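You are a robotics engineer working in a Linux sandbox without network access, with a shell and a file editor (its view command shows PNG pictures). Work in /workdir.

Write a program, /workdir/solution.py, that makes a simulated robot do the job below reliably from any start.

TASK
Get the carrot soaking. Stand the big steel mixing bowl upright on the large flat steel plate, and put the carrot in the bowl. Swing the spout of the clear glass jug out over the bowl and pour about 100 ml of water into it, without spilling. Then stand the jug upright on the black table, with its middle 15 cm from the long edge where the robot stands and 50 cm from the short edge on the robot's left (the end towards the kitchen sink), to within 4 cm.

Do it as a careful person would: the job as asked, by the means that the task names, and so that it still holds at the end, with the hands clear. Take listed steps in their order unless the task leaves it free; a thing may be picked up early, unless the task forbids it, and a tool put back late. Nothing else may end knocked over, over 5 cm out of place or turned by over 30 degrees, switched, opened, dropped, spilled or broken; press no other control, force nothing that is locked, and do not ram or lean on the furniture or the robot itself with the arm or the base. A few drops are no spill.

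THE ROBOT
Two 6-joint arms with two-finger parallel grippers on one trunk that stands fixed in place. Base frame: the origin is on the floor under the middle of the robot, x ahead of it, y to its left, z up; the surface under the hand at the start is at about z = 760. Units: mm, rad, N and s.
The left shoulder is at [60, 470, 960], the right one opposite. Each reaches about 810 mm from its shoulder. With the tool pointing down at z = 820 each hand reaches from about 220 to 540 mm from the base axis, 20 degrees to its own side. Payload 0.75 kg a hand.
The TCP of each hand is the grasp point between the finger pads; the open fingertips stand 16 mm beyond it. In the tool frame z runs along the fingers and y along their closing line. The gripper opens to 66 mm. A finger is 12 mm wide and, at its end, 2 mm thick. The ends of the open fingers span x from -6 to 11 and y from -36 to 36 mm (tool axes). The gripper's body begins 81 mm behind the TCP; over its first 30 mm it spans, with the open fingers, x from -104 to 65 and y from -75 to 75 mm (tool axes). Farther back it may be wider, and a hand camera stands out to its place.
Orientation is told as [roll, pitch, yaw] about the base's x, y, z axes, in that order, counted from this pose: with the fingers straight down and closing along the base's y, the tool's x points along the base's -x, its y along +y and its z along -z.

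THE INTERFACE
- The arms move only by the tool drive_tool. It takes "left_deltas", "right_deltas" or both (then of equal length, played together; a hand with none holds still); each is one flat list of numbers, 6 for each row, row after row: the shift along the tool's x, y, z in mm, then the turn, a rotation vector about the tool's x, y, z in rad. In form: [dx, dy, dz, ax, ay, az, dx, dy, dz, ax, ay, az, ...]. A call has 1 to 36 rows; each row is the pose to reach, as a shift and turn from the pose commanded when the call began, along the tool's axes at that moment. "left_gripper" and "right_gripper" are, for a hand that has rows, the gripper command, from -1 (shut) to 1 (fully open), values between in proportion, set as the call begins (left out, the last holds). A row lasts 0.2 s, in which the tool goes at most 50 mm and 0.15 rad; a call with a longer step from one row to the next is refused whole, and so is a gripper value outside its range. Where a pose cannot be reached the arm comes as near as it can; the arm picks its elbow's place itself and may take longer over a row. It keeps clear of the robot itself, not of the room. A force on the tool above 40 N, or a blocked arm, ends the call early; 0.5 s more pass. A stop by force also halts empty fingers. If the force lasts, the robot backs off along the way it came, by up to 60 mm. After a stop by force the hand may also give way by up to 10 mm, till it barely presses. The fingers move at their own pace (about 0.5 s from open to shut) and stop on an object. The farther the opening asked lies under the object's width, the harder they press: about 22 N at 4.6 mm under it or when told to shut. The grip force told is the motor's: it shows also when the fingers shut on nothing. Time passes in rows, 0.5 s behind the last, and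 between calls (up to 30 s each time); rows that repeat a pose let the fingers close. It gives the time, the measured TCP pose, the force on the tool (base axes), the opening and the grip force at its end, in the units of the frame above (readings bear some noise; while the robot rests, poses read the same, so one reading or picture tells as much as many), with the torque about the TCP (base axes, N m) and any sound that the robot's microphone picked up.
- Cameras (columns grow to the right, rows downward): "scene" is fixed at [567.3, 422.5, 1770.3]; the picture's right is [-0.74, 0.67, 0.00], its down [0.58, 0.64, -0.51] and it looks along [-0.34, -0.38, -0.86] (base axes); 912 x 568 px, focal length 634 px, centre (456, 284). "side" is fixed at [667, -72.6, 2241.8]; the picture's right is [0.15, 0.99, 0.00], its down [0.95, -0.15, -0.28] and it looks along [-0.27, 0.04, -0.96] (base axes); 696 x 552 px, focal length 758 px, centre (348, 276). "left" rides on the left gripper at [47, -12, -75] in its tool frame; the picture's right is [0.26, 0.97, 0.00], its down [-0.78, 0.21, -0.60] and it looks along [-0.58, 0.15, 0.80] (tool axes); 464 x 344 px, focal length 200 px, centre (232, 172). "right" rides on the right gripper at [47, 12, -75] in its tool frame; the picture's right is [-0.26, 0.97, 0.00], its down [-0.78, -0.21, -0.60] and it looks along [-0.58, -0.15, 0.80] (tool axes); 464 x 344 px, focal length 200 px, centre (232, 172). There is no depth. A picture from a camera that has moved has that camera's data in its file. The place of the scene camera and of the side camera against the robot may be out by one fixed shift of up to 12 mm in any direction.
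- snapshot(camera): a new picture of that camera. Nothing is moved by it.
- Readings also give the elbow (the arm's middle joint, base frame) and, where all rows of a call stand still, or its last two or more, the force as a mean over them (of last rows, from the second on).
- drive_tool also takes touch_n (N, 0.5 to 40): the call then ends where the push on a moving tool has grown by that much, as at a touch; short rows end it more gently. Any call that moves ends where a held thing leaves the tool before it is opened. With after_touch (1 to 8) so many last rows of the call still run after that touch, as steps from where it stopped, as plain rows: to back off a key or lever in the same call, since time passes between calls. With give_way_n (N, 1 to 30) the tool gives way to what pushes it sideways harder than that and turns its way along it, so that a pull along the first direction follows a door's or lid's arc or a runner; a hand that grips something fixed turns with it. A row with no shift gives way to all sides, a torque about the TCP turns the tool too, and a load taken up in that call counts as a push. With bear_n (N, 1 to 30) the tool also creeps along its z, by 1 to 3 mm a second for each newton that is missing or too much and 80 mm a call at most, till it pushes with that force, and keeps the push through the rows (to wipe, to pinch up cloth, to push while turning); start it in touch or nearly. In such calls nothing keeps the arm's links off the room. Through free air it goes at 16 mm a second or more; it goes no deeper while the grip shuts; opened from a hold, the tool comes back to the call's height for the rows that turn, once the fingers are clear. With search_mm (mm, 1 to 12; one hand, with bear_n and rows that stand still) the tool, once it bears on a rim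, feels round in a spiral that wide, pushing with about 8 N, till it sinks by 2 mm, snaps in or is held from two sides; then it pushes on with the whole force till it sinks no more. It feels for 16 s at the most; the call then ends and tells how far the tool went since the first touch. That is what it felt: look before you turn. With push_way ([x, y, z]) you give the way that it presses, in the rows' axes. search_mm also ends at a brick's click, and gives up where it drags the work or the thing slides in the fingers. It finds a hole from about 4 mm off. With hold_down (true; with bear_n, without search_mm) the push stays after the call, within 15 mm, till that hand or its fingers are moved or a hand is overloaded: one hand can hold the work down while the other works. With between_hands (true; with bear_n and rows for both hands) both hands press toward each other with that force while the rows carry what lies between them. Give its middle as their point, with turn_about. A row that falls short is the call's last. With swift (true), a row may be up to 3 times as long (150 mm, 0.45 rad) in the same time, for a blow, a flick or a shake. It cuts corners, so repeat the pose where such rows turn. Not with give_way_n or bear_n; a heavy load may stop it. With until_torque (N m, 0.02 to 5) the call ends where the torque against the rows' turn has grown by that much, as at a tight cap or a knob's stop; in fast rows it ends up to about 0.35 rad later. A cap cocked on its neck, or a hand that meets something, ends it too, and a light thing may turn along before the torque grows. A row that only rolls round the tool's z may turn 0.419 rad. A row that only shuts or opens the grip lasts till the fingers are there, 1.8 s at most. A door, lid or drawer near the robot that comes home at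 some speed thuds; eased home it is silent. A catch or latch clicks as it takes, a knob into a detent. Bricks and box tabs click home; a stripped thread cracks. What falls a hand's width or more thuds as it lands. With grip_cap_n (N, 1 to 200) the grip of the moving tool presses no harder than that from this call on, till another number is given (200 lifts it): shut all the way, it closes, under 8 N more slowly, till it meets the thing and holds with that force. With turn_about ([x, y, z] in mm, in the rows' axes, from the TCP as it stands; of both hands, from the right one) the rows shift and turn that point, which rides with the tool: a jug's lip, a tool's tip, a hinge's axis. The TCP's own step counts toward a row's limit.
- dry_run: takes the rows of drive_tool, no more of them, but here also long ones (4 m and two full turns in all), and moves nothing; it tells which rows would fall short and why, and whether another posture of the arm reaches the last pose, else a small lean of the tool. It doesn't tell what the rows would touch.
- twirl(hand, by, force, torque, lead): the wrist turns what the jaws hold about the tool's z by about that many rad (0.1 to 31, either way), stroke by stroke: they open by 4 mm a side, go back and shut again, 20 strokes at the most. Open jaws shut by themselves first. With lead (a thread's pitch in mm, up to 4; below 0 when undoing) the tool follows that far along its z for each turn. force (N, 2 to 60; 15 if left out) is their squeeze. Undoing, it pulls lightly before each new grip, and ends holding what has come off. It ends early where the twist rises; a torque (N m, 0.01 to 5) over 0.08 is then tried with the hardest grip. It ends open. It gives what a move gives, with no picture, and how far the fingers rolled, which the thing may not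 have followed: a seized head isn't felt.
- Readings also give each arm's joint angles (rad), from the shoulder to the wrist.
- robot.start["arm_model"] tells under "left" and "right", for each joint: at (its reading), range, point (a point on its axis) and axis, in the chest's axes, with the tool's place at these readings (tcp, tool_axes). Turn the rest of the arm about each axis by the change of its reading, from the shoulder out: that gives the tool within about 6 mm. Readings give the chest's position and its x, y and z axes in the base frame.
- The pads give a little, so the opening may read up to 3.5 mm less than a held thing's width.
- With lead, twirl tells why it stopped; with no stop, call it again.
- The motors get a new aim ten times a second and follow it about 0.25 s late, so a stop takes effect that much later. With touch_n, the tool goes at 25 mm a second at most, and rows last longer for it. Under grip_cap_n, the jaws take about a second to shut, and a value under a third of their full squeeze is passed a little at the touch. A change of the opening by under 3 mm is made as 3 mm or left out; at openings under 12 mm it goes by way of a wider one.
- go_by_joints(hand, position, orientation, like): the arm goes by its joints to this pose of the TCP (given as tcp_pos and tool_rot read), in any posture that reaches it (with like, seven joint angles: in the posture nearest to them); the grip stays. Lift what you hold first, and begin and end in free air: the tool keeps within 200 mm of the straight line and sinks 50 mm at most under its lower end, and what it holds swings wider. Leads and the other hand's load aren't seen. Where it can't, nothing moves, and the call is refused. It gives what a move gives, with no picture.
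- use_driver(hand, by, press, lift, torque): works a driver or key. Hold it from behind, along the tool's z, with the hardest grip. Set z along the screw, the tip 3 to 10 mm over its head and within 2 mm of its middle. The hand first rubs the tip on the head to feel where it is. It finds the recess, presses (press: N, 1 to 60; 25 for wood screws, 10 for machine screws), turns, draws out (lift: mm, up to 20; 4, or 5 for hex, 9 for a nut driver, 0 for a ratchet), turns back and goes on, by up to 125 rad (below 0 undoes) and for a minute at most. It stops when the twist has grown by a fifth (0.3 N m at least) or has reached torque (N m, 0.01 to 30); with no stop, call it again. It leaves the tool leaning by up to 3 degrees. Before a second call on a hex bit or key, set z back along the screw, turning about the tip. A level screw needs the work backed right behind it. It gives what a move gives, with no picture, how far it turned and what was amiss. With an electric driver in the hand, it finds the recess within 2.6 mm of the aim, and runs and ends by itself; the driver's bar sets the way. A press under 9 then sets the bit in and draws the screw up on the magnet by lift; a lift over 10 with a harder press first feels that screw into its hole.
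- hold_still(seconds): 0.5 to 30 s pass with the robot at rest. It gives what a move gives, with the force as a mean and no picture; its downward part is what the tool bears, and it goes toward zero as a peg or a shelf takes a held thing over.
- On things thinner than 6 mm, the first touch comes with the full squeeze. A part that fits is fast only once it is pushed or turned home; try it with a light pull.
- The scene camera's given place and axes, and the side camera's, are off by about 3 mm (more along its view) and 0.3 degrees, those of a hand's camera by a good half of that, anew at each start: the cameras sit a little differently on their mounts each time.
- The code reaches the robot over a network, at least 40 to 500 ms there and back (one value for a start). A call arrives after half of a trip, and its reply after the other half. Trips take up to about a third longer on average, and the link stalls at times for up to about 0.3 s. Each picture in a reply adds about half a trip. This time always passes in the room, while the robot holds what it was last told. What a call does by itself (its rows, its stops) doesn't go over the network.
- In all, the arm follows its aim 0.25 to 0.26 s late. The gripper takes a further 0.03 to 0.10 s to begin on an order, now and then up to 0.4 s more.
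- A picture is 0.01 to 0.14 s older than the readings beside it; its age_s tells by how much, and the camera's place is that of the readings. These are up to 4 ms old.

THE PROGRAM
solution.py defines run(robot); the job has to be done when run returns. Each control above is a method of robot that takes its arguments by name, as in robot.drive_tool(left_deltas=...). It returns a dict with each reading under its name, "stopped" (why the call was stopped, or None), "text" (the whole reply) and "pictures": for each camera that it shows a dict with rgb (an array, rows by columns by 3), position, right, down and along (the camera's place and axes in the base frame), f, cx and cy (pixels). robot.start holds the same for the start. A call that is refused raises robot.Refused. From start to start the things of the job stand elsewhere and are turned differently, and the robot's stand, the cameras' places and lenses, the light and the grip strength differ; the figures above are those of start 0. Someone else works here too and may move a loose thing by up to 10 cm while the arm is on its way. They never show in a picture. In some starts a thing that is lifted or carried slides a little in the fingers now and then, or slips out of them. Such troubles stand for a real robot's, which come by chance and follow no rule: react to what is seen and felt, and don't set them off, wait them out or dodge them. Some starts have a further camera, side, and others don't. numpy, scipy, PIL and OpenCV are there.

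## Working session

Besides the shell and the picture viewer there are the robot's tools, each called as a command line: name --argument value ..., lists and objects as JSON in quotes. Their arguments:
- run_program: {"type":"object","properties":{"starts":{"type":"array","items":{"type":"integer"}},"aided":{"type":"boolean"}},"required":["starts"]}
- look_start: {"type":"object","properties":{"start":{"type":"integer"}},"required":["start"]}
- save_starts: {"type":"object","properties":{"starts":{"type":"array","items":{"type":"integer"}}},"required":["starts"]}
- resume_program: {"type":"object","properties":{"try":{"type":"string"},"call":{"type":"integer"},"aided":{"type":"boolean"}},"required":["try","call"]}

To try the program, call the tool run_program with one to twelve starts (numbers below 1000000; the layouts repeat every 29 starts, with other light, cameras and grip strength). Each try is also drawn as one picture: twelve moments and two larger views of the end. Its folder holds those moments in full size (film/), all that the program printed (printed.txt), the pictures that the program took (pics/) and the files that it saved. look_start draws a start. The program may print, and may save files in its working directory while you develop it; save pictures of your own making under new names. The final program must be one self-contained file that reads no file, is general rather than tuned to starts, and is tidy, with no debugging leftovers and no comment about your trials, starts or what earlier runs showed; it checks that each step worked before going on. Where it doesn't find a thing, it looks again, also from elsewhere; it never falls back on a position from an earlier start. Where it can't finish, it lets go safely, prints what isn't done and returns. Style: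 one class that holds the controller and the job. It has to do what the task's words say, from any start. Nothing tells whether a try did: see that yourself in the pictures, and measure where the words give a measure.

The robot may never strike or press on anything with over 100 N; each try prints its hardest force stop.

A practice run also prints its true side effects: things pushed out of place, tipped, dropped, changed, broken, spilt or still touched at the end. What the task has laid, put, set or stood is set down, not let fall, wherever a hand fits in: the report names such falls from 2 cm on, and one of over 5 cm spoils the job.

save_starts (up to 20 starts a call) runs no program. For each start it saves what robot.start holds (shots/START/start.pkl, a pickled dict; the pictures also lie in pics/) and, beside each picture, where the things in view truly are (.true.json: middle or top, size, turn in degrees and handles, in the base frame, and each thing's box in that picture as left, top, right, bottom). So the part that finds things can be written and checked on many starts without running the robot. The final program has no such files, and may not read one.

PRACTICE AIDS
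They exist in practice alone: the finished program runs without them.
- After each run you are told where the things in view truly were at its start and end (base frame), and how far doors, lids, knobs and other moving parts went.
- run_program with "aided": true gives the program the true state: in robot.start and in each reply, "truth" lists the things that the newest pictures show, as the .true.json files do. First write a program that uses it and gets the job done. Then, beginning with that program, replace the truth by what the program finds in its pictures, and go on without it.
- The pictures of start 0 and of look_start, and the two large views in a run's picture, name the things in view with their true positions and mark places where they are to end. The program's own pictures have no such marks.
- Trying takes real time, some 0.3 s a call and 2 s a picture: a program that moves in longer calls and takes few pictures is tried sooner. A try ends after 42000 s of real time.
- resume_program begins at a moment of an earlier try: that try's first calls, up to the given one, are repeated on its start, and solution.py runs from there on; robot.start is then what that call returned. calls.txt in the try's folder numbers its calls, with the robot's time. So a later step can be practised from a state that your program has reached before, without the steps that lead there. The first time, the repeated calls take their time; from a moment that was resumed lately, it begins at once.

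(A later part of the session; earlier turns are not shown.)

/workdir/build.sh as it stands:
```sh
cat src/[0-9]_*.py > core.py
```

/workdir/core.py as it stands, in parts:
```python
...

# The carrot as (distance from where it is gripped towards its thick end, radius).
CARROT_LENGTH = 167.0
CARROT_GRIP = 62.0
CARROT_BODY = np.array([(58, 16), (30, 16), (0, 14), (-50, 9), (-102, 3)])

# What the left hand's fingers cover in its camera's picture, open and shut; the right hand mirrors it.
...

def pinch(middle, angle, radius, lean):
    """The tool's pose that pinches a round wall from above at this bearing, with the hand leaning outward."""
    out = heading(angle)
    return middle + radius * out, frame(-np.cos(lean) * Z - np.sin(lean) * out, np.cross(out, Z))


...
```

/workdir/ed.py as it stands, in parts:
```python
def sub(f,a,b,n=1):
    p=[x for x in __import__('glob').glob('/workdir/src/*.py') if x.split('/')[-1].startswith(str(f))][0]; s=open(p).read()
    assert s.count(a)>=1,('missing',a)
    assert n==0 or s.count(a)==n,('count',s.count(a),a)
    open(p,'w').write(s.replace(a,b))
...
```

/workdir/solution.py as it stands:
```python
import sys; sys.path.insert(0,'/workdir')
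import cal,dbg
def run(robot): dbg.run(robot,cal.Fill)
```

```bash
cd /workdir; cat src/5_ctl.py
```

```text
# ---------------------------------------------------------------- the controller and the job

class Trouble(Exception):
    """A step could not be done."""


class CarrotSoak:
    def __init__(self, robot):
        self.robot = robot
        self.state = robot.start
        self.read_arms = {hand: read_arm(robot.start, hand) for hand in HANDS}
        self.arms = {hand: read_arm(robot.start, hand) for hand in HANDS}
        self.doubt = {hand: offset_prior(self.arms[hand]) for hand in HANDS}
        self.lead = {hand: np.zeros(6) for hand in HANDS}
        self.held = {}
        self.bowl = {}
        self.plate = self.stove_line = self.carrot = self.jug = self.goal = self.dry = None

    # ------------------------------------------------------------ moving

    def read_pose(self, hand):
        rot = Rotation.from_euler("xyz", self.state[f"{hand}_tool_rot"]).as_matrix() @ DOWN
        return np.array(self.state[f"{hand}_tcp_pos"], float), rot

    def joints(self, hand):
        read = np.array(self.state[f"{hand}_joint angles"])[JOINTS]
        return inverse(self.read_arms[hand], *self.read_pose(hand), read)[0]

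    def pose(self, hand):
        """Where the tool is, with the joints' offsets that the pictures have shown so far."""
        return forward(self.arms[hand], self.joints(hand))[:2]

    def opening(self, hand):
        return self.state[f"{hand}_gripper_width"]

    def follow(self, hand, path):
        """Drives through closely spaced poses, leading each joint by its stiction. False if the arm was stopped."""
        arm = self.arms[hand]
        for first in range(0, len(path), 34):
            joints, lead, rows = self.joints(hand), self.lead[hand], []
            origin, axes = forward(self.read_arms[hand], joints + lead)[:2]
            for position, rot in path[first:first + 34]:
                ahead, miss = inverse(arm, position, rot, joints)
                if miss > 25:
                    raise Trouble(f"the {hand} hand can't reach {np.round(position)}")
                lead = np.clip(lead + np.clip(4 * (ahead - joints), -STICTION, STICTION), -STICTION, STICTION)
                joints = ahead
                position, rot = forward(self.read_arms[hand], joints + lead)[:2]
                rows += [*(axes.T @ (position - origin)), *turn_vector(axes.T @ rot)]
            self.state = self.robot.drive_tool(**{f"{hand}_deltas": [float(v) for v in rows]})
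            self.lead[hand] = lead
            if self.state["stopped"]:
                self.lead[hand] = np.zeros(6)
            if hand in self.held and self.opening(hand) < 1.5:
                raise Trouble(f"the {self.held.pop(hand).name} has slipped out of the fingers")
            if self.state["stopped"]:
                return False
        return True

    def move(self, hand, *poses, step=25.0, swing=0.1):
        """Goes through the poses on straight lines; after a stop it goes on more slowly, but not against a thing."""
        poses = list(poses)
        for _ in range(3):
            path, ends, last = [], [], self.pose(hand)
            for pose in poses:
                path += between(last, pose, step, swing)
                ends.append(len(path))
                last = pose
            start = self.pose(hand)
            if self.follow(hand, path):
                return
            done = np.argmin([strides(self.pose(hand), pose, step, swing) for pose in path])
            poses = [pose for pose, end in zip(poses, ends) if end > done]
            if strides(start, self.pose(hand), 8.0, 0.03) < 1:
                break
            step, swing = 0.6 * step, 0.6 * swing
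        raise Trouble(f"the {hand} hand is held up: {self.state['stopped']}")

    def settle(self, hand, pose, step=10.0):
        """Goes to a pose, and makes up for what the soft joints leave."""
        for _ in range(3):
            self.move(hand, pose, step=step, swing=0.04)
            if strides(self.pose(hand), pose, 2.5, 1 * DEG) < 1:
                return

    def travel(self, hand, position, rot, step=35.0, swing=0.12):
        """Goes through free air by the joints, so that the wrist turns the way it can, and never sags."""
        arm = self.arms[hand]
        goal = posture(arm, position, rot)[0]
        for _ in range(3):
            joints, height, count = self.joints(hand), self.pose(hand)[0][2], 12
            for _ in range(2):
                path = []
                for share in np.linspace(0, 1, count + 1):
                    p, r = forward(arm, joints + share * (goal - joints))[:2]
                    path.append((at_height(p, max(p[2], height + share * (position[2] - height))), r))
                pace = max(strides(a, b, step, swing) for a, b in zip(path, path[1:]))
                count = max(1, int(np.ceil(count * pace)))
            if self.follow(hand, path[1:]):
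                return
            step, swing = 0.6 * step, 0.6 * swing
        raise Trouble(f"the {hand} arm is held up on its way")

    def grip(self, hand, opening, rows=5):
        """Sets the fingers' opening in mm; 0 squeezes."""
        self.state = self.robot.drive_tool(**{f"{hand}_deltas": [0.0] * 6 * rows,
                                              f"{hand}_gripper": float(np.clip(opening / 33 - 1, -1, 1))})
        if self.state["stopped"]:
            self.lead[hand] = np.zeros(6)

    def wait(self, seconds):
        self.state = self.robot.hold_still(seconds=seconds)

    # ------------------------------------------------------------ looking

    def look(self, hand):
        picture = dict(self.robot.snapshot(camera=hand)["pictures"][hand])
        (read, read_rot), (true, true_rot) = self.read_pose(hand), self.pose(hand)
        fix = true_rot @ read_rot.T
        picture["position"] = true + fix @ (np.array(picture["position"]) - read)
        for axis in ("right", "down", "along"):
            picture[axis] = fix @ picture[axis]
        fingers = OPEN_FINGERS if self.opening(hand) > 55 else SHUT_FINGERS
        return prepare(picture, [[(u if hand == "left" else 463 - u, v) for u, v in finger] for finger in fingers])

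    def learn(self, hand, view, point, rows, error, noise):
        """Corrects the joints' offsets, and the view, by how far a point's height and the axes are seen to be out.

        rows picks from the point's height and the turns about x, y and z. Gives the correction as a function.
        """
        arm, joints = self.arms[hand], self.joints(hand)
        before, before_rot, points, axes = forward(arm, joints)
        effect = np.vstack([np.cross(axes, point - points)[:, 2], axes.T])[rows]
        spread = effect @ self.doubt[hand] @ effect.T + noise
        if error @ np.linalg.solve(spread, error) < 25:
            gain = self.doubt[hand] @ effect.T @ np.linalg.inv(spread)
            self.doubt[hand] = self.doubt[hand] - gain @ effect @ self.doubt[hand]
            arm.at = arm.at - gain @ error
        after, after_rot = forward(arm, joints)[:2]
        fix = after_rot @ before_rot.T
        view.eye, view.axes = after + fix @ (view.eye - before), view.axes @ fix.T
        return lambda position, rot: (after + fix @ (position - before), fix @ rot)

    def level(self, hand, view, fit, height):
        """Learns from a thing that stands upright at a known height."""
        if fit.fit > 0.8 and fit.seen > 0.4:
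            error = np.r_[height - fit.position[2], np.cross(fit.rot[:, 2], Z)[:2]]
            noise = 4 * fit.spread + np.diag([3, 0.6 * DEG, 0.6 * DEG]) ** 2
            fit.position, fit.rot = self.learn(hand, view, fit.position, [0, 1, 2], error, noise)(fit.position, fit.rot)

    def square(self, hand, view, shape, fit):
        """Learns from the table's near edge, which the robot faces squarely."""
        edge = near_edge(hide(view, fit.position + shape.points) if fit else view)
        if edge and edge.score > 0.38:
            correct = self.learn(hand, view, edge.point, [3], np.array([-bearing(-edge.out)]), (1.2 * DEG) ** 2)
            if fit:
                fit.position, fit.rot = correct(fit.position, fit.rot)

    def hover(self, hand, spot, height, tool_x=-X):
        """Brings the camera over a spot, or as near to that as the arm reaches with ease."""
        arm = self.arms[hand]
        home = unit((arm.shoulder - spot) * FLAT)
        for back in range(0, 400, 10):
            eye = at_height(spot + back * home, max(height - 0.3 * back, 1120.0))
            pose = camera_pose(eye, spot, tool_x, SIDE[hand])
            if stretch(arm, *pose) < STRETCH - 15 and posture(arm, *pose)[1] < 20:
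                return self.travel(hand, *pose)
        raise Trouble(f"the {hand} camera can't get over {np.round(spot)}")

    def watch(self, hand, spot):
        """Looks at the bowl's place from the robot's side, leaving the room above it to the other hand."""
        arm, spot = self.arms[hand], at_height(spot, TABLE + 60)
        away = 255 if hand == "left" else 215
        for angle in np.arange(165, 120, -5) * DEG * SIDE[hand]:
            pose = camera_pose(spot + away * heading(angle) + 290 * Z, spot, -heading(angle), SIDE[hand])
            if stretch(arm, *pose) < STRETCH and posture(arm, *pose)[1] < 1:
                break
        if strides(self.pose(hand), pose, 25.0, 0.1) > 1:
            self.travel(hand, *pose)
        return self.look(hand)

    def park(self, hand):
        position, rot = self.pose(hand)
        if position[2] < 1010:
            self.move(hand, backed((position, rot), min(60, 1010 - position[2])))
            self.travel(hand, at_height(self.pose(hand)[0] + 40 * unit(self.arms[hand].shoulder - position), 1040), rot)
        self.travel(hand, np.array([300.0, 480.0 * SIDE[hand], 1130.0]), DOWN)

    def spots(self, hand, guess):
        """Where to look for a thing: where it was last seen, then along the table within this hand's reach."""
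        sweep = [np.array([350.0, y * SIDE[hand], TABLE]) for y in (120, 330, -80, 520)]
        return sweep if guess is None else [guess] + sorted(sweep, key=lambda spot: apart(spot, guess))

    def standing_height(self, shape, position):
        on_plate = shape is BOWL and self.plate is not None and apart(position, self.plate) < 80
        return shape.height + PLATE_THICKNESS * on_plate

    def locate(self, hand, shape, name, guess, height):
        """Finds a standing thing and measures it from above."""
        for spot in self.spots(hand, guess):
            for _ in range(3):
                self.hover(hand, at_height(spot, shape.height), height)
                view = self.look(hand)
                fit = search_outline(view, shape)
                if fit is None:
                    break
                if fit.seen > 0.55 and apart(fit.position, spot) < 70:
                    self.level(hand, view, fit, self.standing_height(shape, fit.position))
                    self.square(hand, view, shape, fit)
                    return view, fit
                spot = fit.position
        raise Trouble(f"I don't find the {name}")

    # ------------------------------------------------------------ holding

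    def take(self, hand, name, pose, thing, widths):
        """Shuts the fingers at a pose and notes how the thing sits in them."""
        self.settle(hand, pose)
        self.grip(hand, 0, 7)
        if not widths[0] < self.opening(hand) < widths[1]:
            raise Trouble(f"the fingers have missed the {name}")
        self.held[hand] = Record(name=name, home=(thing.position, upright(thing.rot)))
        self.note_held(hand, thing, pose)

    def note_held(self, hand, thing, pose=None):
        position, rot = pose or self.pose(hand)
        self.held[hand].position, self.held[hand].rot = rot.T @ (thing.position - position), rot.T @ thing.rot

    def held_pose(self, hand):
        position, rot = self.pose(hand)
        return position + rot @ self.held[hand].position, rot @ self.held[hand].rot

    def held_tilt(self, hand):
        return angle_between(self.held_pose(hand)[1][:, 2], Z)

    def holding(self, hand, position, rot):
        """The tool's pose that has the held thing at this pose."""
        tool = rot @ self.held[hand].rot.T
        return position - tool @ self.held[hand].position, tool

    def check_held(self, hand, shape):
        """Measures how the held thing sits now. False if the picture doesn't tell."""
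        fit = search_held(self.look(hand), shape, *self.held_pose(hand), self.pose(hand)[0])
        if fit:
            self.note_held(hand, fit)
        return bool(fit)

    def set_down(self, hand, position, rot, opening):
        """Lowers the held thing until it stands, opens the fingers and draws them out."""
        self.settle(hand, self.holding(hand, position + 12 * Z, rot))
        for _ in range(2):
            self.move(hand, self.holding(hand, position - 3 * Z, rot), step=4.0, swing=0.02)
        del self.held[hand]
        self.grip(hand, opening)
        self.move(hand, backed(self.pose(hand), 75), step=12.0)
```

```bash
cd /workdir; cat src/6_job.py
```

```text
    # ------------------------------------------------------------ the bowl

    def sight_plate(self, bowl=None):
        """Measures the plate with the left camera, and the bowl if it is over it and so may hide it. Gives both fits."""
        view = self.watch("left", self.plate)
        if bowl is None:
            plate = search_outline(view, PLATE, self.plate, 130)
            if plate:
                self.level("left", view, plate, PLATE.height)
                self.square("left", view, PLATE, plate)
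                edge = near_edge(view)
                if edge:
                    self.stove_line = (edge.point - plate.position) @ edge.out / edge.out[0] + plate.position[0] + STOVE
        else:
            bowl = search_outline(view, BOWL, bowl, 60)
            if not bowl:
                raise Trouble("I don't see the bowl over the plate")
            past = hide(view, bowl.position + BOWL.points @ bowl.rot.T)
            plate = search_outline(past, PLATE, self.plate, 130, LEVELLED)
        if not plate or plate.seen < 0.25:
            return None, bowl
        self.plate = at_height(plate.position, PLATE.height)
        return plate, bowl

    def sight_bowl(self, hand):
        """Measures the standing bowl from the side, and tells the other hand if it has been moved."""
        known = self.bowl.get(hand, self.bowl.get(OTHER[hand]))
        for _ in range(3):
            view = self.watch(hand, known)
            bowl = search_outline(view, BOWL, known, 130)
            if not bowl:
                break
            moved = bowl.position - known
            if hand in self.bowl and np.linalg.norm(moved) > 25:
                self.bowl[OTHER[hand]] = self.bowl.get(OTHER[hand], known) + moved
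            self.level(hand, view, bowl, BOWL.height + PLATE_THICKNESS)
            self.bowl[hand] = known = bowl.position
            if np.linalg.norm(moved) < 40:
                return view, bowl
        raise Trouble("I don't see the bowl on the plate")

    def take_bowl(self):
        guess = self.bowl.get("right", np.array([350.0, -200.0, TABLE]))
        bowl = self.locate("right", BOWL, "bowl", guess, 1190)[1]
        self.bowl["right"] = bowl.position

        def grip_pose():
            return backed(pinch(bowl.position - Z, -120 * DEG, 128.0, 19 * DEG), -30)

        self.travel("right", *backed(grip_pose(), 85))
        view = self.look("right")
        bowl = search_outline(view, BOWL, bowl.position, 20)
        if not bowl:
            raise Trouble("the bowl is no longer where it was")
        self.level("right", view, bowl, self.standing_height(BOWL, bowl.position))
        self.square("right", view, BOWL, bowl)
        self.move("right", backed(grip_pose(), 62))
        self.take("right", "bowl", grip_pose(), bowl, (7, 20))
        self.move("right", shifted(self.pose("right"), 45 * Z), step=8.0)
        self.check_held("right", BOWL)
        if not 7 < self.opening("right") < 20 or self.held_tilt("right") > 12 * DEG:
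            raise Trouble("the bowl hangs askew in the fingers")
        self.settle("right", self.holding("right", bowl.position + 45 * Z, np.eye(3)))

    def bowl_offset(self):
        """Where on the plate the bowl goes: clear of the stove, and a little towards the shoulder if that is far."""
        shoulder = self.arms["right"].shoulder
        offset = unit((shoulder - self.plate) * FLAT) * np.clip(apart(self.plate, shoulder) - 650, 0, 20)
        room = -20.0 if self.stove_line is None else self.stove_line - 142 - self.plate[0]
        offset[0] = min(offset[0], room)
        return offset * min(1.0, 36 / (np.linalg.norm(offset) + 1e-9))

    def stand_bowl(self):
        if self.plate is None:
            self.plate = self.locate("left", PLATE, "plate", None, 1140)[1].position
            self.sight_plate()
        self.take_bowl()
        self.sight_plate()
        height = BOWL.height + PLATE_THICKNESS
        place = seen_at = at_height(self.plate + self.bowl_offset(), height + 70)
        self.move("right", self.holding("right", at_height(self.held_pose("right")[0], place[2]), np.eye(3)),
                  self.holding("right", place, np.eye(3)), step=15.0)
        for _ in range(4):
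            bowl = self.sight_plate(seen_at)[1]
            self.note_held("right", Record(position=self.held_pose("right")[0], rot=frame(bowl.rot[:, 2], X)))
            off = (self.plate + self.bowl_offset() - bowl.position) * FLAT
            seen_at = bowl.position + off
            place = self.held_pose("right")[0] + off
            if np.linalg.norm(off) < 25:
                break
            self.move("right", self.holding("right", place, np.eye(3)), step=10.0)
        else:
            raise Trouble("I can't line the bowl up with the plate")
        self.bowl = {"right": place - (seen_at[2] - height) * Z, "left": at_height(seen_at, height)}
        self.set_down("right", self.bowl["right"], np.eye(3), 66)
        self.park("right")
        bowl = self.sight_plate(self.bowl["left"])[1]
        self.bowl["right"] += bowl.position - self.bowl["left"]
        self.bowl["left"] = bowl.position
        if apart(bowl.position, self.plate) > 52 or angle_between(bowl.rot[:, 2], Z) > 5 * DEG:
            raise Trouble("the bowl doesn't stand flat on the plate")

    # ------------------------------------------------------------ the carrot

    def locate_carrot(self):
        """Finds the carrot on the table, and the hand that is to take it."""
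        for hand in ("right", "left") if self.carrot is None or self.carrot[1] < -180 else ("left", "right"):
            for spot in self.spots(hand, np.array([350.0, -450.0, TABLE]) if self.carrot is None else self.carrot):
                tool_x = -X
                if apart(spot, self.arms[hand].shoulder) > 720:
                    continue
                if apart(spot, self.bowl[hand]) < 350:
                    self.park(OTHER[hand])
                for _ in range(3):
                    self.hover(hand, at_height(spot, TABLE), 1120, tool_x)
                    carrot = find_carrot(self.look(hand))
                    if carrot is None:
                        break
                    self.carrot = carrot.position
                    if carrot.whole and apart(carrot.position, spot) < 150:
                        return hand, carrot
                    spot, tool_x = carrot.position, carrot.way
            self.park(hand)
        raise Trouble("I don't find the carrot")

    def carrot_grip(self, hand, carrot):
        """The pose that grips the carrot, leaning away from the stove, and towards the shoulder if it is far."""
        arm, position = self.arms[hand], at_height(carrot.position, TABLE + 20)
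        outward = unit((position - arm.shoulder) * FLAT)
        for reach in np.arange(0, 0.7, 0.05):
            rot = frame(-Z + 0.1 * (X + carrot.way[0] * carrot.way) + reach * outward, carrot.way)
            if stretch(arm, position, rot) < STRETCH:
                return position, rot
        raise Trouble("the carrot is out of reach")

    def take_carrot(self, hand, carrot):
        self.travel(hand, *shifted(backed(self.carrot_grip(hand, carrot), 130), 30 * carrot.way))
        closer = find_carrot(self.look(hand))
        if not closer or not closer.whole or apart(closer.position, carrot.position) > 30 or closer.way @ carrot.way < 0.9:
            raise Trouble("the carrot is no longer where it was")
        pose = self.carrot_grip(hand, closer)
        self.move(hand, backed(pose, 45))
        self.take(hand, "carrot", pose, Record(position=pose[0], rot=frame(Z, closer.way)), (12, 40))
        self.move(hand, backed(self.pose(hand), 70), step=12.0)

    def carrot_release(self, hand):
        """The pose that lays the carrot in the bowl, thick end first and nearest, or None if the bowl is too far."""
        arm, bowl = self.arms[hand], self.bowl[hand]
        home = unit((arm.shoulder - bowl) * FLAT)
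        least = np.arcsin(self.held[hand].rot[0, 2]) + 12 * DEG
        for lean in np.arange(np.clip(least, 10 * DEG, 28 * DEG), 31 * DEG, 2 * DEG):
            pose = at_height(bowl + 8 * home, TABLE + 50), frame(-np.cos(lean) * Z - np.sin(lean) * home, home)
            if stretch(arm, *pose) < STRETCH + (15 if lean > 28 * DEG else 0):
                return pose
        return None

    def hand_over_carrot(self, hand):
        """Lays the carrot beside the bowl, where the other hand reaches it."""
        self.carrot = at_height([self.bowl[hand][0] - 30, self.bowl[hand][1] + 290 * SIDE[hand]], TABLE + 20)
        rot = frame(Z, self.arms[OTHER[hand]].shoulder - self.carrot)
        self.travel(hand, *self.holding(hand, self.carrot + 70 * Z, rot), step=20.0)
        self.set_down(hand, self.carrot + 3 * Z, rot, 60)
        self.park(hand)

    def carrot_in_bowl(self, hand):
        view, bowl = self.sight_bowl(hand)
        rows, columns = np.nonzero(orange(view) & view.free)
        pixels = np.c_[columns, rows]
        in_mouth = np.linalg.norm(cast(view, pixels, bowl.position[2]) - bowl.position, axis=1) < 120
        on_floor = np.linalg.norm((cast(view, pixels, TABLE + 28) - bowl.position) * FLAT, axis=1) < 95
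        return (in_mouth & on_floor).sum() > 250

    def put_carrot(self):
        if self.carrot is not None and self.carrot_in_bowl("left"):
            return
        for _ in range(2):
            hand, carrot = self.locate_carrot()
            self.take_carrot(hand, carrot)
            if self.carrot_release(hand):
                break
            self.hand_over_carrot(hand)
        else:
            raise Trouble("neither hand reaches into the bowl")
        position, rot = self.carrot_release(hand)
        home = unit(rot[:, 0] * FLAT)
        self.travel(hand, at_height(position + 250 * home, 945), rot, step=20.0)
        self.sight_bowl(OTHER[hand])
        pose = self.carrot_release(hand)
        if pose is None:
            raise Trouble("the bowl is out of reach")
        self.move(hand, (at_height(pose[0] + 25 * home, 945), pose[1]), shifted(pose, 25 * Z), step=15.0)
        self.settle(hand, pose, step=5.0)
        del self.held[hand]
        self.grip(hand, 50)
        self.move(hand, shifted(pose, 30 * Z), (at_height(pose[0] + 40 * home, 1000), pose[1]), step=15.0)
        self.grip(hand, 66, 3)
        self.park(hand)
        if not self.carrot_in_bowl(OTHER[hand]):
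            raise Trouble("I don't see the carrot in the bowl")

    # ------------------------------------------------------------ the jug

    def locate_jug(self):
        """Finds the jug; the x axis of the fit points to its spout."""
        guess = self.bowl["left"] + 230 * Y if self.jug is None else self.jug
        view, jug = self.locate("left", JUG, "jug", guess, 1190)
        for tool_x in (X, Y, -Y, -X, None):
            self.jug = jug.position
            scores = handle_scores(view, Record(position=jug.position, rot=np.eye(3)))
            best = int(np.argmax(scores))
            if scores[best] > max(0.55, np.roll(scores, -best)[20:-20].max() + 0.25):
                jug.rot = frame(Z, -heading(best * DEG))
                return jug
            if tool_x is not None:
                self.hover("left", jug.position, 1190, tool_x)
                view = self.look("left")
                jug = search_outline(view, JUG, jug.position, 130, LEVELLED) or jug
        raise Trouble("I don't see the jug's handle")

    def take_jug(self):
        """Pinches the jug's neck beside the handle, on the side that leaves the wrist room to turn."""
        jug = self.locate_jug()

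        def grip_pose(side):
            return pinch(jug.position - 10 * Z, bearing(-jug.rot[:, 0]) - side * JUG_GRIP, 44.5, 4 * DEG)

        side = min((1, -1), key=lambda s: max(2.6, abs(posture(self.arms["left"], *grip_pose(s))[0][5])))
        self.travel("left", *backed(grip_pose(side), 100))
        closer = search_outline(self.look("left"), JUG, jug.position, 20, LEVELLED)
        if not closer:
            raise Trouble("the jug is no longer where it was")
        jug.position = closer.position
        self.grip("left", 40, 3)
        self.move("left", backed(grip_pose(side), 60))
        self.take("left", "jug", grip_pose(side), jug, (2, 12))
        self.held["left"].side = side
        self.check_held("left", JUG)
        self.held["left"].home = self.held_pose("left")[0], jug.rot
        self.move("left", shifted(self.pose("left"), 30 * Z), step=6.0)
        self.check_held("left", JUG)

    def lift_jug(self):
        """Raises the jug's foot over the height of the bowl, keeping away from it."""
        position, rot = self.held_pose("left")
        away = unit((position - self.bowl["left"]) * FLAT) * np.clip(240 - apart(position, self.bowl["left"]), 0, 30)
        self.move("left", self.holding("left", position + away + 20 * Z, upright(rot)),
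                  self.holding("left", at_height(position + away, JUG_CARRIED), upright(rot)), step=12.0)

    def jug_axes(self, tilt):
        """The jug tilts roughly towards the left shoulder, with the pinched side on top."""
        way = heading(bearing(self.arms["left"].shoulder - self.bowl["left"]) - 37 * DEG)
        return turn(np.cross(Z, way) * tilt) @ frame(Z, way) @ turn(self.held["left"].side * (JUG_GRIP - 5 * DEG) * Z)

    def lack_of_height(self, position, rot):
        """How far the jug has to rise from this pose to stay clear of the bowl; the more upright, the more room."""
        hull, bowl = position + JUG_HULL @ rot.T, self.bowl["left"]
        beyond = np.maximum(np.linalg.norm((hull - bowl) * FLAT, axis=1) - 150, 0)
        room = 38 + 35 * max(rot[2, 2], 0) ** 2
        return (bowl[2] + room - np.minimum(1.5 * beyond, 25) - hull[:, 2]).max()

    def pour_pose(self, tilt, joints):
        """The tool's pose with the jug at this tilt just above the bowl, with the upper arm where these joints have it.

        The shoulder can hold the jug that far out but can't lift it there, so the elbow and the wrist do the pouring.
        """
        elbow, wrist = forward(self.arms["left"], joints)[2][[2, 4]]
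        length, out = np.linalg.norm(wrist - elbow), unit((wrist - elbow) * FLAT)
        rot = self.jug_axes(tilt)
        tcp, tool = self.holding("left", np.zeros(3), rot)
        to_jug, rise = WRIST * tool[:, 2] - tcp, 0.0
        for _ in range(8):
            position = elbow + out * np.sqrt(length ** 2 - rise ** 2) + rise * Z + to_jug
            rise = np.clip(rise + self.lack_of_height(position, rot), -0.9 * length, 0.53 * length)
        return position + tcp, tool

    def pour_posture(self):
        """The joint angles that have the pouring jug's lip over the bowl's middle."""
        rot = self.jug_axes(84 * DEG)
        position = self.bowl["left"] - rot @ JUG_LIP
        position = position + self.lack_of_height(position, rot) * Z
        joints, miss = posture(self.arms["left"], *self.holding("left", position, rot))
        if miss > 5:
            raise Trouble("the bowl is out of reach")
        return joints

    def swing_out_jug(self):
        """Carries the jug over the bowl and tilts it until its spout is out, aiming anew as it shifts in the fingers."""
        pose = self.pour_pose(0.0, self.pour_posture())
        self.travel("left", *pose, step=15.0, swing=0.07)
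        self.move("left", pose)
        for tilt in (30 * DEG, 55 * DEG):
            self.tilt_jug(tilt)
            self.check_held("left", JUG)
        joints = self.pour_posture()
        joints[1] = max(joints[1], self.joints("left")[1])
        self.move("left", self.pour_pose(SWUNG_OUT, joints), step=8.0, swing=0.03)

    def tilt_jug(self, tilt, swing=0.05):
        now, joints = self.held_tilt("left"), self.joints("left")
        tilts = np.linspace(now, tilt, 2 + int(abs(tilt - now) / (5 * DEG)))[1:]
        self.move("left", *(self.pour_pose(t, joints) for t in tilts), step=15.0, swing=swing)

    def water_tint(self):
        """Looks into the bowl past the jug, and makes sure that the bowl is still there."""
        position, rot = self.held_pose("left")
        view = hide(self.look("right"), position + self.bowl["right"] - self.bowl["left"] + JUG_HULL @ rot.T)
        bowl = fit_outline(view, BOWL, self.bowl["right"], np.eye(3), LEVELLED)
        if bowl.fit < 0.6:
            raise Trouble("the bowl is no longer where it was")
        return wall_tint(view, bowl)

    def sip(self, tilt, wet):
        """Tips the jug that far for a moment. Gives the ml in the bowl, which only show once the water is still."""
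        if wet:
            self.tilt_jug(tilt - 2 * DEG, swing=0.03)
        self.tilt_jug(tilt, swing=0.01)
        self.wait(2.0)
        if not wet and not pool_volume(self.dry, self.water_tint()):
            return 0.0
        self.tilt_jug(tilt - 7 * DEG, swing=0.025)
        self.wait(3.5)
        return pool_volume(self.dry, self.water_tint())

    def pour_water(self):
        self.park("left")
        self.sight_bowl("right")
        self.take_jug()
        self.lift_jug()
        self.sight_bowl("right")
        self.swing_out_jug()
        if self.dry is None:
            self.dry = self.water_tint()
        tilt, poured = 70 * DEG, pool_volume(self.dry, self.water_tint())
        self.tilt_jug(tilt)
        while poured < WANTED_ML - 7 and tilt < 108 * DEG:
            tilt += np.clip(0.85 * (WANTED_ML - poured) / ML_PER_TILT, 0.2 * DEG, 1.25 * DEG)
            poured = self.sip(tilt, poured > 0 or self.held_tilt("left") < tilt - 4 * DEG)
        self.tilt_jug(0.0)
        print(f"The bowl holds about {poured:.0f} ml of water.")
        if poured < WANTED_ML - 25:
            raise Trouble("too little water has come out")

    def survey(self, spot):
        """Looks along the table's left end. Gives the jug's place if the edges show, and the jug if it is about."""
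        for height in range(1220, 1130, -10):
            eye = np.array([spot[0], spot[1] + 180, height])
            pose = camera_pose(eye, at_height(eye - 60 * X, TABLE), -X, 1)
            if posture(self.arms["left"], *pose)[1] < 1:
                break
        self.travel("left", *pose)
        view = self.look("left")
        jug = search_outline(view, JUG, at_height(spot, JUG.height), 150)
        if jug:
            self.level("left", view, jug, JUG.height)
        self.square("left", view, JUG, jug)
        return find_goal(view), jug

    def find_place(self):
        for spot in ((380, 380), (380, 470), (330, 320), (330, 420)):
            self.goal = self.survey(spot)[0]
            if self.goal is not None:
                return
        raise Trouble("I don't see the table's edges")

    def stand_jug(self):
        self.park("right")
        if "left" not in self.held:
            self.take_jug()
        spout = -X * self.held["left"].side
        rot, place = frame(Z, spout), at_height(self.goal + JUG_MIDDLE * spout, self.held["left"].home[0][2])
        height = max(self.held_pose("left")[0][2], place[2] + 30)
        self.travel("left", *self.holding("left", at_height(place, height), rot), step=15.0, swing=0.07)
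        self.check_held("left", JUG)
        self.held["left"].home = place, rot
        self.move("left", self.holding("left", place + 30 * Z, rot), step=12.0, swing=0.05)
        self.set_down("left", place, rot, 40)
        self.grip("left", 66, 3)
        self.jug = place
        goal, jug = self.survey(self.goal)
        if goal is None or jug is None:
            raise Trouble("I don't see the jug at its place")
        off = (goal + JUG_MIDDLE * spout - jug.position) * FLAT
        self.goal = self.goal + off
        print(f"The jug stands {np.linalg.norm(off):.0f} mm from its place.")
        if np.linalg.norm(off) > 18:
            raise Trouble("the jug stands off its place")

    # ------------------------------------------------------------ the whole job

    def let_go(self):
        """Puts back what the hands hold and takes them out of the way."""
        for hand in sorted(HANDS, key=lambda h: h not in self.held):
            if hand in self.held:
                if self.held[hand].name == "jug" and self.held_tilt("left") > 15 * DEG:
                    self.tilt_jug(0.0)
                position, rot = self.held[hand].home
                height = max(self.held_pose(hand)[0][2], position[2] + 30)
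                self.travel(hand, *self.holding(hand, at_height(position, height), rot), step=15.0, swing=0.07)
                self.set_down(hand, position, rot, 40)
            elif self.opening(hand) < 35:
                self.grip(hand, 40)
            self.park(hand)
            self.grip(hand, 66, 3)

    def attempt(self, name, step, times, tidy):
        """Tries a step up to so many times, tidying up before each new try. True if it has worked."""
        for count in range(times):
            try:
                if count:
                    tidy()
                step()
                return True
            except (Trouble, self.robot.Refused) as trouble:
                print(f"Trying to {name}: {trouble}.")
        return False

    def run(self):
        steps = [("stand the bowl on the plate", self.stand_bowl),
                 ("put the carrot in the bowl", self.put_carrot),
                 ("find the jug's place", self.find_place),
                 ("pour the water", self.pour_water),
                 ("stand the jug at its place", self.stand_jug)]
        for index, (name, step) in enumerate(steps):
            if not self.attempt(name, step, 6, self.let_go):
                self.attempt("let go", self.let_go, 3, lambda: self.wait(1.0))
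                print("Not done: " + ", ".join(name for name, _ in steps[index:]) + ".")
                return
        print("Done.")


def run(robot):
    CarrotSoak(robot).run()
```

```bash
cd /workdir; cp -r src src_bak4; cat ed.py; cat dbg.py; python - <<'E'
from ed import *
sub('2','''# The carrot as (distance from where it is gripped towards its thick end, radius).
CARROT_LENGTH = 167.0
CARROT_GRIP = 62.0
CARROT_BODY = np.array([(58, 16), (30, 16), (0, 14), (-50, 9), (-102, 3)])
''','''CARROT_LENGTH = 167.0
CARROT_GRIP = 62.0           # from its thick end
''')
sub('4','''rot



def pinch''','''rot


def pinch''')
E
sh build.sh; cp core.py solution.py; python -m pyflakes core.py 2>&1 | head
```

```text
def sub(f,a,b,n=1):
    p=[x for x in __import__('glob').glob('/workdir/src/*.py') if x.split('/')[-1].startswith(str(f))][0]; s=open(p).read()
    assert s.count(a)>=1,('missing',a)
    assert n==0 or s.count(a)==n,('count',s.count(a),a)
    open(p,'w').write(s.replace(a,b))
def cut(f,a,b,new):
    p=[x for x in __import__('glob').glob('/workdir/src/*.py') if x.split('/')[-1].startswith(str(f))][0]; s=open(p).read()
    i=s.index(a); j=s.index(b,i) if b else len(s); open(p,'w').write(s[:i]+new+s[j:])
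# development wrapper: logs what the program sees against the truth
import sys,copy,glob,pickle,traceback; sys.path.insert(0,'/workdir')
import core
from core import *
np.set_printoptions(suppress=True,precision=1,linewidth=200)
class Dbg(CarrotSoak):
    def __init__(s,robot):
        s.T={}; s.mem={}; s.calls=[]; s.log=[]; s.depth=0; s.ncall=0
        class P:
            Refused=robot.Refused; start=robot.start
            def __getattr__(p,n):
                def call(**k):
                    s.mem[s.ncall]=copy.deepcopy({a:b for a,b in vars(s).items() if a not in ('robot','state','log','mem','calls','T')})
                    r=getattr(robot,n)(**k); s.ncall+=1; s.got(r); s.calls.append((s.ncall,n,k,{a:b for a,b in r.items() if a not in('pictures','truth')}))
                    if r.get('stopped'): s.say('STOP',n,r['stopped'].split('(the read')[0],r['left_force'],r['right_force'])
                    for l in r['text'].split('\n'):
                        if 'sound' in l.lower(): s.say('SOUND',l)
                    return r
                return call
        super().__init__(P()); s.got(robot.start)
    def dump(s):
        pickle.dump(s.log,open('log.pkl','wb')); pickle.dump(dict(mem=s.mem,calls=s.calls,arm_model=s.robot.start['arm_model']),open('mem.pkl','wb'))
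    def got(s,r):
        tr=r.get('truth') or []
        for t in (tr if isinstance(tr,list) else tr.values()): s.T[t['name']]=t
    def say(s,*a): print(f"[{s.ncall} {s.state['time_s']:.0f}s]",*a)
    def tr(s,n):
        t={'bowl':'steel mixing bowl','plate':'large steel plate','jug':'glass jug','carrot':'carrot'}[n]; t=s.T.get(t)
        if not t: return None
        return t
    def brief(s,n):
        t=s.tr(n); return '' if not t else f"{n} {[int(x) for x in t['centre']]} y{t['yaw']:.0f} t{t['tilt']} z{int(t['foot_top_z'][0])}"
    def look(s,hand):
        v=super().look(hand); w=Record(**vars(v)); w.rgb=np.uint8(v.rgb); w.grey=None
        s.log.append(dict(n=s.ncall,hand=hand,by=sys._getframe(1).f_code.co_name+'<'+sys._getframe(2).f_code.co_name,v=w,T=dict(s.T),pose=s.pose(hand),bowl=dict(s.bowl),held={h:s.held_pose(h) for h in s.held},w=s.opening(hand)))
        return v
    def locate(s,hand,shape,name,*a):
        v,f=super().locate(hand,shape,name,*a); s.say('locate',name,f.position,'%.2f/%.2f'%(f.fit,f.seen),s.brief(name)); return v,f
    def sight_plate(s,bowl=None):
        p,b=super().sight_plate(bowl); s.say('plate',s.plate,p and '%.2f/%.2f'%(p.fit,p.seen),s.brief('plate'),'stove',s.stove_line and round(s.stove_line),*(() if b is None else ('bowl',b.position,'t%.1f'%(angle_between(b.rot[:,2],Z)/DEG),s.brief('bowl')))); return p,b
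    def sight_bowl(s,hand):
        v,b=super().sight_bowl(hand); s.say('sight_bowl',hand,b.position,'%.2f/%.2f'%(b.fit,b.seen),s.brief('bowl'),s.brief('carrot')); return v,b
    def take(s,hand,name,pose,thing,widths):
        try: super().take(hand,name,pose,thing,widths)
        finally: s.say('take',name,hand,'err',s.pose(hand)[0]-pose[0],'w',s.opening(hand),'F',s.state[hand+'_grasp_force'],thing.position,'%.0f'%(bearing(thing.rot[:,0])/DEG),s.brief(name))
    def check_held(s,hand,shape):
        r=super().check_held(hand,shape); h=s.held[hand]; s.say('held',r,h.position,h.rot[:,2]/DEG,'tilt %.1f'%(angle_between(s.held_pose(hand)[1][:,2],Z)/DEG),s.held_pose(hand)[0],s.brief(h.name)); return r
    def survey(s,spot):
        g,j=super().survey(spot); t=s.T.get('black glass table'); s.say('survey',g,t and np.array(t['top'])+[20,470,0],j and j.position,j and '%.2f/%.2f'%(j.fit,j.seen),s.brief('jug')); return g,j
    def water_tint(s):
        w=super().water_tint()
        if s.dry is not None: print('tilt %.1f poured %.0f'%(s.held_tilt("left")/DEG,pool_volume(s.dry,w)),s.brief('jug'))
        return w
def run(robot,cls=Dbg):
    import contextlib
    with open('dbg.txt','w') as f, contextlib.redirect_stdout(f):
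        c=cls(robot)
        try: c.run()
        except Exception: traceback.print_exc(file=sys.stdout)
        finally: c.dump()
    L=[l[:160] for l in open('dbg.txt').read().split('\n') if l and not l.startswith(('[','tilt'))]; print('\n'.join(L[-8:]))
def resume(robot,run,start,call,cls=Dbg):
    M=pickle.load(open(glob.glob(f'/workdir/runs/{run:03d}_start{start}')[0]+'/mem.pkl','rb'))
    now=robot.start
    class R:
        Refused=robot.Refused; start={**now,'arm_model':M['arm_model']}
        def __getattr__(p,n): return getattr(robot,n)
    c=cls(R()); vars(c).update(M['mem'][call]); c.model=M['arm_model']; return c
python3.13: No module named pyflakes
```

run_program --starts '[42,32,34,38]'

```text
start 42: the program ran to its end; ended at 282 s after 159 calls; force stops 0; side effects: none; picture: runs/031_start42/film.png
truly, at the start (base frame, mm): steel mixing bowl middle [352.0, -129.0, 822.0], turned 84.0 degrees; large steel plate middle [370.0, 170.0, 772.0], turned 90.0 degrees; carrot middle [415.0, -381.0, 776.0], turned -84.0 degrees; glass jug middle [386.0, 385.0, 873.0], turned -180.0 degrees; black glass table top [350.0, 0.0, 760.0], turned 90.0 degrees; big burner knob middle [510.0, -97.0, 843.0], turned to 0.0 degrees (shut 0.0, open 160.0); small burner knob middle [510.0, 263.0, 843.0], turned to 0.0 degrees (shut 0.0, open 160.0); banana leaf middle [659.0, -97.0, 950.0], its own corners [[721.0, -199.0, 954.0], [702.0, 14.0, 955.0], [598.0, 5.0, 959.0], [616.0, -208.0, 958.0]], 100% lying open; white plate middle [685.0, -97.0, 944.0], turned 90.0 degrees
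truly, at the end (base frame, mm): steel mixing bowl middle [372.0, 147.0, 826.0], turned 87.0 degrees; large steel plate middle [371.0, 170.0, 772.0], turned 90.0 degrees; carrot middle [392.0, 142.0, 805.0], turned 140.0 degrees; glass jug middle [390.0, 449.0, 873.0], turned 176.0 degrees; black glass table top [350.0, 0.0, 760.0], turned 90.0 degrees; idli pot lid middle [578.0, 570.0, 909.0], turned 90.0 degrees; cauliflower middle [330.0, 715.0, 826.0], turned 90.0 degrees; idli pot middle [578.0, 570.0, 821.0], turned 118.0 degrees; beetroot middle [300.0, 880.0, 793.0], turned 110.0 degrees; canister lid middle [560.0, -650.0, 832.0], turned 90.0 degrees; batter tub middle [555.0, -375.0, 813.0], turned 90.0 degrees; glass pan lid middle [670.0, 822.0, 854.0], turned 95.0 degrees; green pan middle [589.0, 831.0, 797.0], turned 174.0 degrees; idli dish middle [545.0, -525.0, 778.0], turned 90.0 degrees; mixer plug middle [305.0, -790.0, 794.0], turned 90.0 degrees; mixer cord middle [451.0, -718.0, 769.0]
truly, parts that move: big burner knob turns from 0 (shut) to 160 (open) degrees: 0 at the start, 0 to 0 on the way, 0 at the end; small burner knob turns from 0 (shut) to 160 (open) degrees: 0 at the start, 0 to 0 on the way, 0 at the end
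The bowl holds about 104 ml of water.
The jug stands 8 mm from its place.
Done.

start 32: the program ran to its end; ended at 300 s after 148 calls; force stops 0; side effects: none; picture: runs/031_start32/film.png
truly, at the start (base frame, mm): steel mixing bowl middle [410.0, -200.0, 822.0], turned 90.0 degrees; large steel plate middle [420.0, 70.0, 772.0], turned 90.0 degrees; carrot middle [441.0, -410.0, 776.0], turned 33.0 degrees; glass jug middle [436.0, 285.0, 873.0], turned -180.0 degrees; black glass table top [400.0, -100.0, 760.0], turned 90.0 degrees; big burner knob middle [560.0, -197.0, 843.0], turned to 0.0 degrees (shut 0.0, open 160.0); small burner knob middle [560.0, 163.0, 843.0], turned to 0.0 degrees (shut 0.0, open 160.0); banana leaf middle [709.0, -197.0, 950.0], its own corners [[771.0, -299.0, 954.0], [752.0, -86.0, 955.0], [648.0, -95.0, 959.0], [666.0, -308.0, 958.0]], 100% lying open
truly, at the end (base frame, mm): steel mixing bowl middle [422.0, 76.0, 826.0], turned 90.0 degrees; large steel plate middle [421.0, 72.0, 772.0], turned 90.0 degrees; carrot middle [428.0, 94.0, 808.0], turned -125.0 degrees; glass jug middle [438.0, 356.0, 873.0], turned 174.0 degrees; black glass table top [400.0, -100.0, 760.0], turned 90.0 degrees; idli pot lid middle [628.0, 470.0, 909.0], turned 90.0 degrees; cauliflower middle [380.0, 615.0, 826.0], turned 90.0 degrees; idli pot middle [628.0, 470.0, 821.0], turned 118.0 degrees; beetroot middle [350.0, 780.0, 793.0], turned 110.0 degrees; glass pan lid middle [720.0, 722.0, 854.0], turned 95.0 degrees; green pan middle [639.0, 731.0, 797.0], turned 174.0 degrees
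truly, parts that move: big burner knob turns from 0 (shut) to 160 (open) degrees: 0 at the start, 0 to 0 on the way, 0 at the end; small burner knob turns from 0 (shut) to 160 (open) degrees: 0 at the start, 0 to 0 on the way, 0 at the end
The bowl holds about 94 ml of water.
The jug stands 10 mm from its place.
Done.

start 34: the program ran to its end; ended at 299 s after 156 calls; force stops 0; side effects: none; picture: runs/031_start34/film.png
truly, at the start (base frame, mm): steel mixing bowl middle [360.0, -200.0, 822.0], turned 90.0 degrees; large steel plate middle [337.0, 77.0, 772.0], turned -88.0 degrees; carrot middle [263.0, -440.0, 776.0], turned 123.0 degrees; glass jug middle [386.0, 285.0, 873.0], turned -180.0 degrees; black glass table top [350.0, -100.0, 760.0], turned 90.0 degrees; big burner knob middle [510.0, -197.0, 843.0], turned to 0.0 degrees (shut 0.0, open 160.0); small burner knob middle [510.0, 163.0, 843.0], turned to 0.0 degrees (shut 0.0, open 160.0); banana leaf middle [659.0, -197.0, 950.0], its own corners [[721.0, -299.0, 954.0], [702.0, -86.0, 955.0], [598.0, -95.0, 959.0], [616.0, -308.0, 958.0]], 100% lying open; white plate middle [685.0, -197.0, 944.0], turned 90.0 degrees
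truly, at the end (base frame, mm): steel mixing bowl middle [337.0, 86.0, 826.0], turned 98.0 degrees; large steel plate middle [337.0, 78.0, 772.0], turned -88.0 degrees; carrot middle [338.0, 109.0, 803.0], turned -121.0 degrees; glass jug middle [389.0, 358.0, 873.0], turned -167.0 degrees; black glass table top [350.0, -100.0, 760.0], turned 90.0 degrees; idli pot lid middle [578.0, 470.0, 909.0], turned 90.0 degrees; cauliflower middle [330.0, 615.0, 826.0], turned 90.0 degrees; idli pot middle [578.0, 470.0, 821.0], turned 118.0 degrees; batter tub middle [555.0, -475.0, 813.0], turned 90.0 degrees; beetroot middle [300.0, 780.0, 793.0], turned 110.0 degrees; glass pan lid middle [670.0, 722.0, 854.0], turned 95.0 degrees
truly, parts that move: big burner knob turns from 0 (shut) to 160 (open) degrees: 0 at the start, 0 to 0 on the way, 0 at the end; small burner knob turns from 0 (shut) to 160 (open) degrees: 0 at the start, 0 to 0 on the way, 0 at the end
Trying to put the carrot in the bowl: the fingers have missed the carrot.
The bowl holds about 105 ml of water.
The jug stands 4 mm from its place.
Done.

start 38: the program ran to its end; ended at 299 s after 152 calls; force stops 1, the hardest at 40 N; side effects: none; picture: runs/031_start38/film.png
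truly, at the start (base frame, mm): steel mixing bowl middle [360.0, -200.0, 822.0], turned 90.0 degrees; large steel plate middle [370.0, 70.0, 772.0], turned 90.0 degrees; carrot middle [332.0, -466.0, 776.0], turned -83.0 degrees; glass jug middle [386.0, 285.0, 873.0], turned -180.0 degrees; black glass table top [350.0, -100.0, 760.0], turned 90.0 degrees; small burner knob middle [510.0, 163.0, 843.0], turned to 0.0 degrees (shut 0.0, open 160.0); big burner knob middle [510.0, -197.0, 843.0], turned to 0.0 degrees (shut 0.0, open 160.0); banana leaf middle [659.0, -197.0, 950.0], its own corners [[721.0, -299.0, 954.0], [702.0, -86.0, 955.0], [598.0, -95.0, 959.0], [616.0, -308.0, 958.0]], 100% lying open; white plate middle [685.0, -197.0, 944.0], turned 90.0 degrees
truly, at the end (base frame, mm): steel mixing bowl middle [373.0, 74.0, 826.0], turned 89.0 degrees; large steel plate middle [371.0, 71.0, 772.0], turned 90.0 degrees; carrot middle [372.0, 95.0, 808.0], turned -116.0 degrees; glass jug middle [390.0, 359.0, 873.0], turned -174.0 degrees; black glass table top [350.0, -100.0, 760.0], turned 90.0 degrees; idli pot lid middle [578.0, 470.0, 909.0], turned 90.0 degrees; cauliflower middle [330.0, 615.0, 826.0], turned 90.0 degrees; idli pot middle [578.0, 470.0, 821.0], turned 118.0 degrees; batter tub middle [555.0, -475.0, 813.0], turned 90.0 degrees; beetroot middle [300.0, 780.0, 793.0], turned 110.0 degrees; glass pan lid middle [670.0, 722.0, 854.0], turned 95.0 degrees; green pan middle [589.0, 731.0, 797.0], turned 174.0 degrees
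truly, parts that move: small burner knob turns from 0 (shut) to 160 (open) degrees: 0 at the start, 0 to 0 on the way, 0 at the end; big burner knob turns from 0 (shut) to 160 (open) degrees: 0 at the start, 0 to 0 on the way, 0 at the end; mixer knob turns from 0 (shut) to 60 (open) degrees: 0 at the start, 0 to 0 on the way, 0 at the end
The bowl holds about 98 ml of water.
The jug stands 3 mm from its place.
Done.
```

View /workdir/runs/031_start42/film.png

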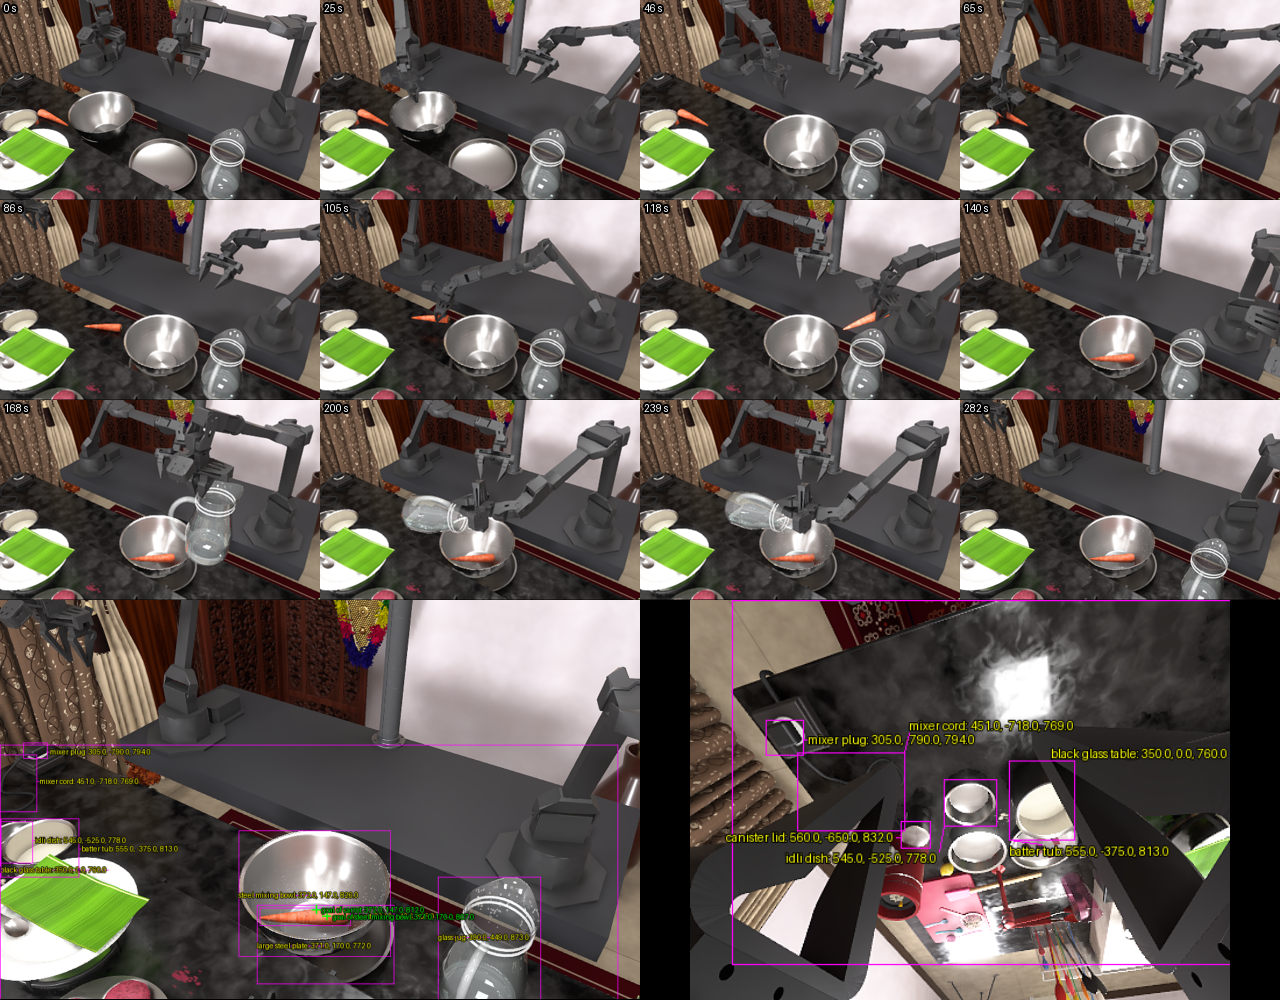

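```bash
cd /workdir; ls runs/031_start34 runs/031_start34/pics | head -80; cat runs/031_start34/calls.txt | cut -c1-150 | sed -n 25,75p
```

```text
runs/031_start34:
calls.txt
film
film.png
pics
printed.txt
solution.py

runs/031_start34/pics:
000_left.json
000_left.png
000_right.json
000_right.png
000_scene.json
000_scene.png
000_side.json
000_side.png
002_left.json
002_left.png
005_left.json
005_left.png
007_right.json
007_right.png
010_right.json
010_right.png
018_right.json
018_right.png
021_left.json
021_left.png
024_left.json
024_left.png
035_left.json
035_left.png
038_right.json
038_right.png
041_right.json
041_right.png
043_right.json
043_right.png
061_left.json
061_left.png
063_right.json
063_right.png
066_right.json
066_right.png
076_left.json
076_left.png
088_left.json
088_left.png
091_left.json
091_left.png
095_right.json
095_right.png
097_left.json
097_left.png
100_left.json
100_left.png
107_left.json
107_left.png
109_left.json
109_left.png
111_right.json
111_right.png
116_left.json
116_left.png
118_left.json
118_left.png
121_right.json
121_right.png
122_right.json
122_right.png
126_right.json
126_right.png
130_right.json
130_right.png
133_right.json
133_right.png
136_right.json
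136_right.png
140_right.json
25 44.8 s drive_tool
26 46.1 s drive_tool
27 49.6 s drive_tool
28 49.8 s snapshot
29 52.1 s drive_tool
30 52.3 s snapshot
31 54.9 s drive_tool
32 55.1 s snapshot
33 57.3 s drive_tool
34 57.5 s snapshot
35 59.1 s drive_tool
36 60.2 s drive_tool
37 61.1 s drive_tool
38 62.0 s drive_tool
39 64.5 s drive_tool
40 71.2 s drive_tool
41 72.5 s drive_tool
42 74.4 s drive_tool
43 75.7 s drive_tool
44 77.6 s drive_tool
45 80.1 s drive_tool
46 81.6 s drive_tool
47 88.4 s drive_tool
48 88.5 s snapshot
49 90.9 s drive_tool
50 91.1 s snapshot
51 94.1 s drive_tool
52 94.3 s snapshot
53 95.9 s drive_tool
54 97.4 s drive_tool
55 98.3 s drive_tool
56 99.4 s drive_tool
57 101.9 s drive_tool
58 103.8 s drive_tool
59 108.2 s drive_tool
60 108.3 s snapshot
61 114.7 s drive_tool
62 116.4 s drive_tool
63 118.3 s drive_tool
64 121.8 s drive_tool
65 123.3 s drive_tool
66 124.2 s drive_tool
67 125.3 s drive_tool
68 130.0 s drive_tool
69 130.2 s snapshot
70 138.2 s drive_tool
71 138.4 s snapshot
72 141.5 s drive_tool
73 148.2 s drive_tool
74 148.4 s snapshot
75 151.1 s drive_tool
```

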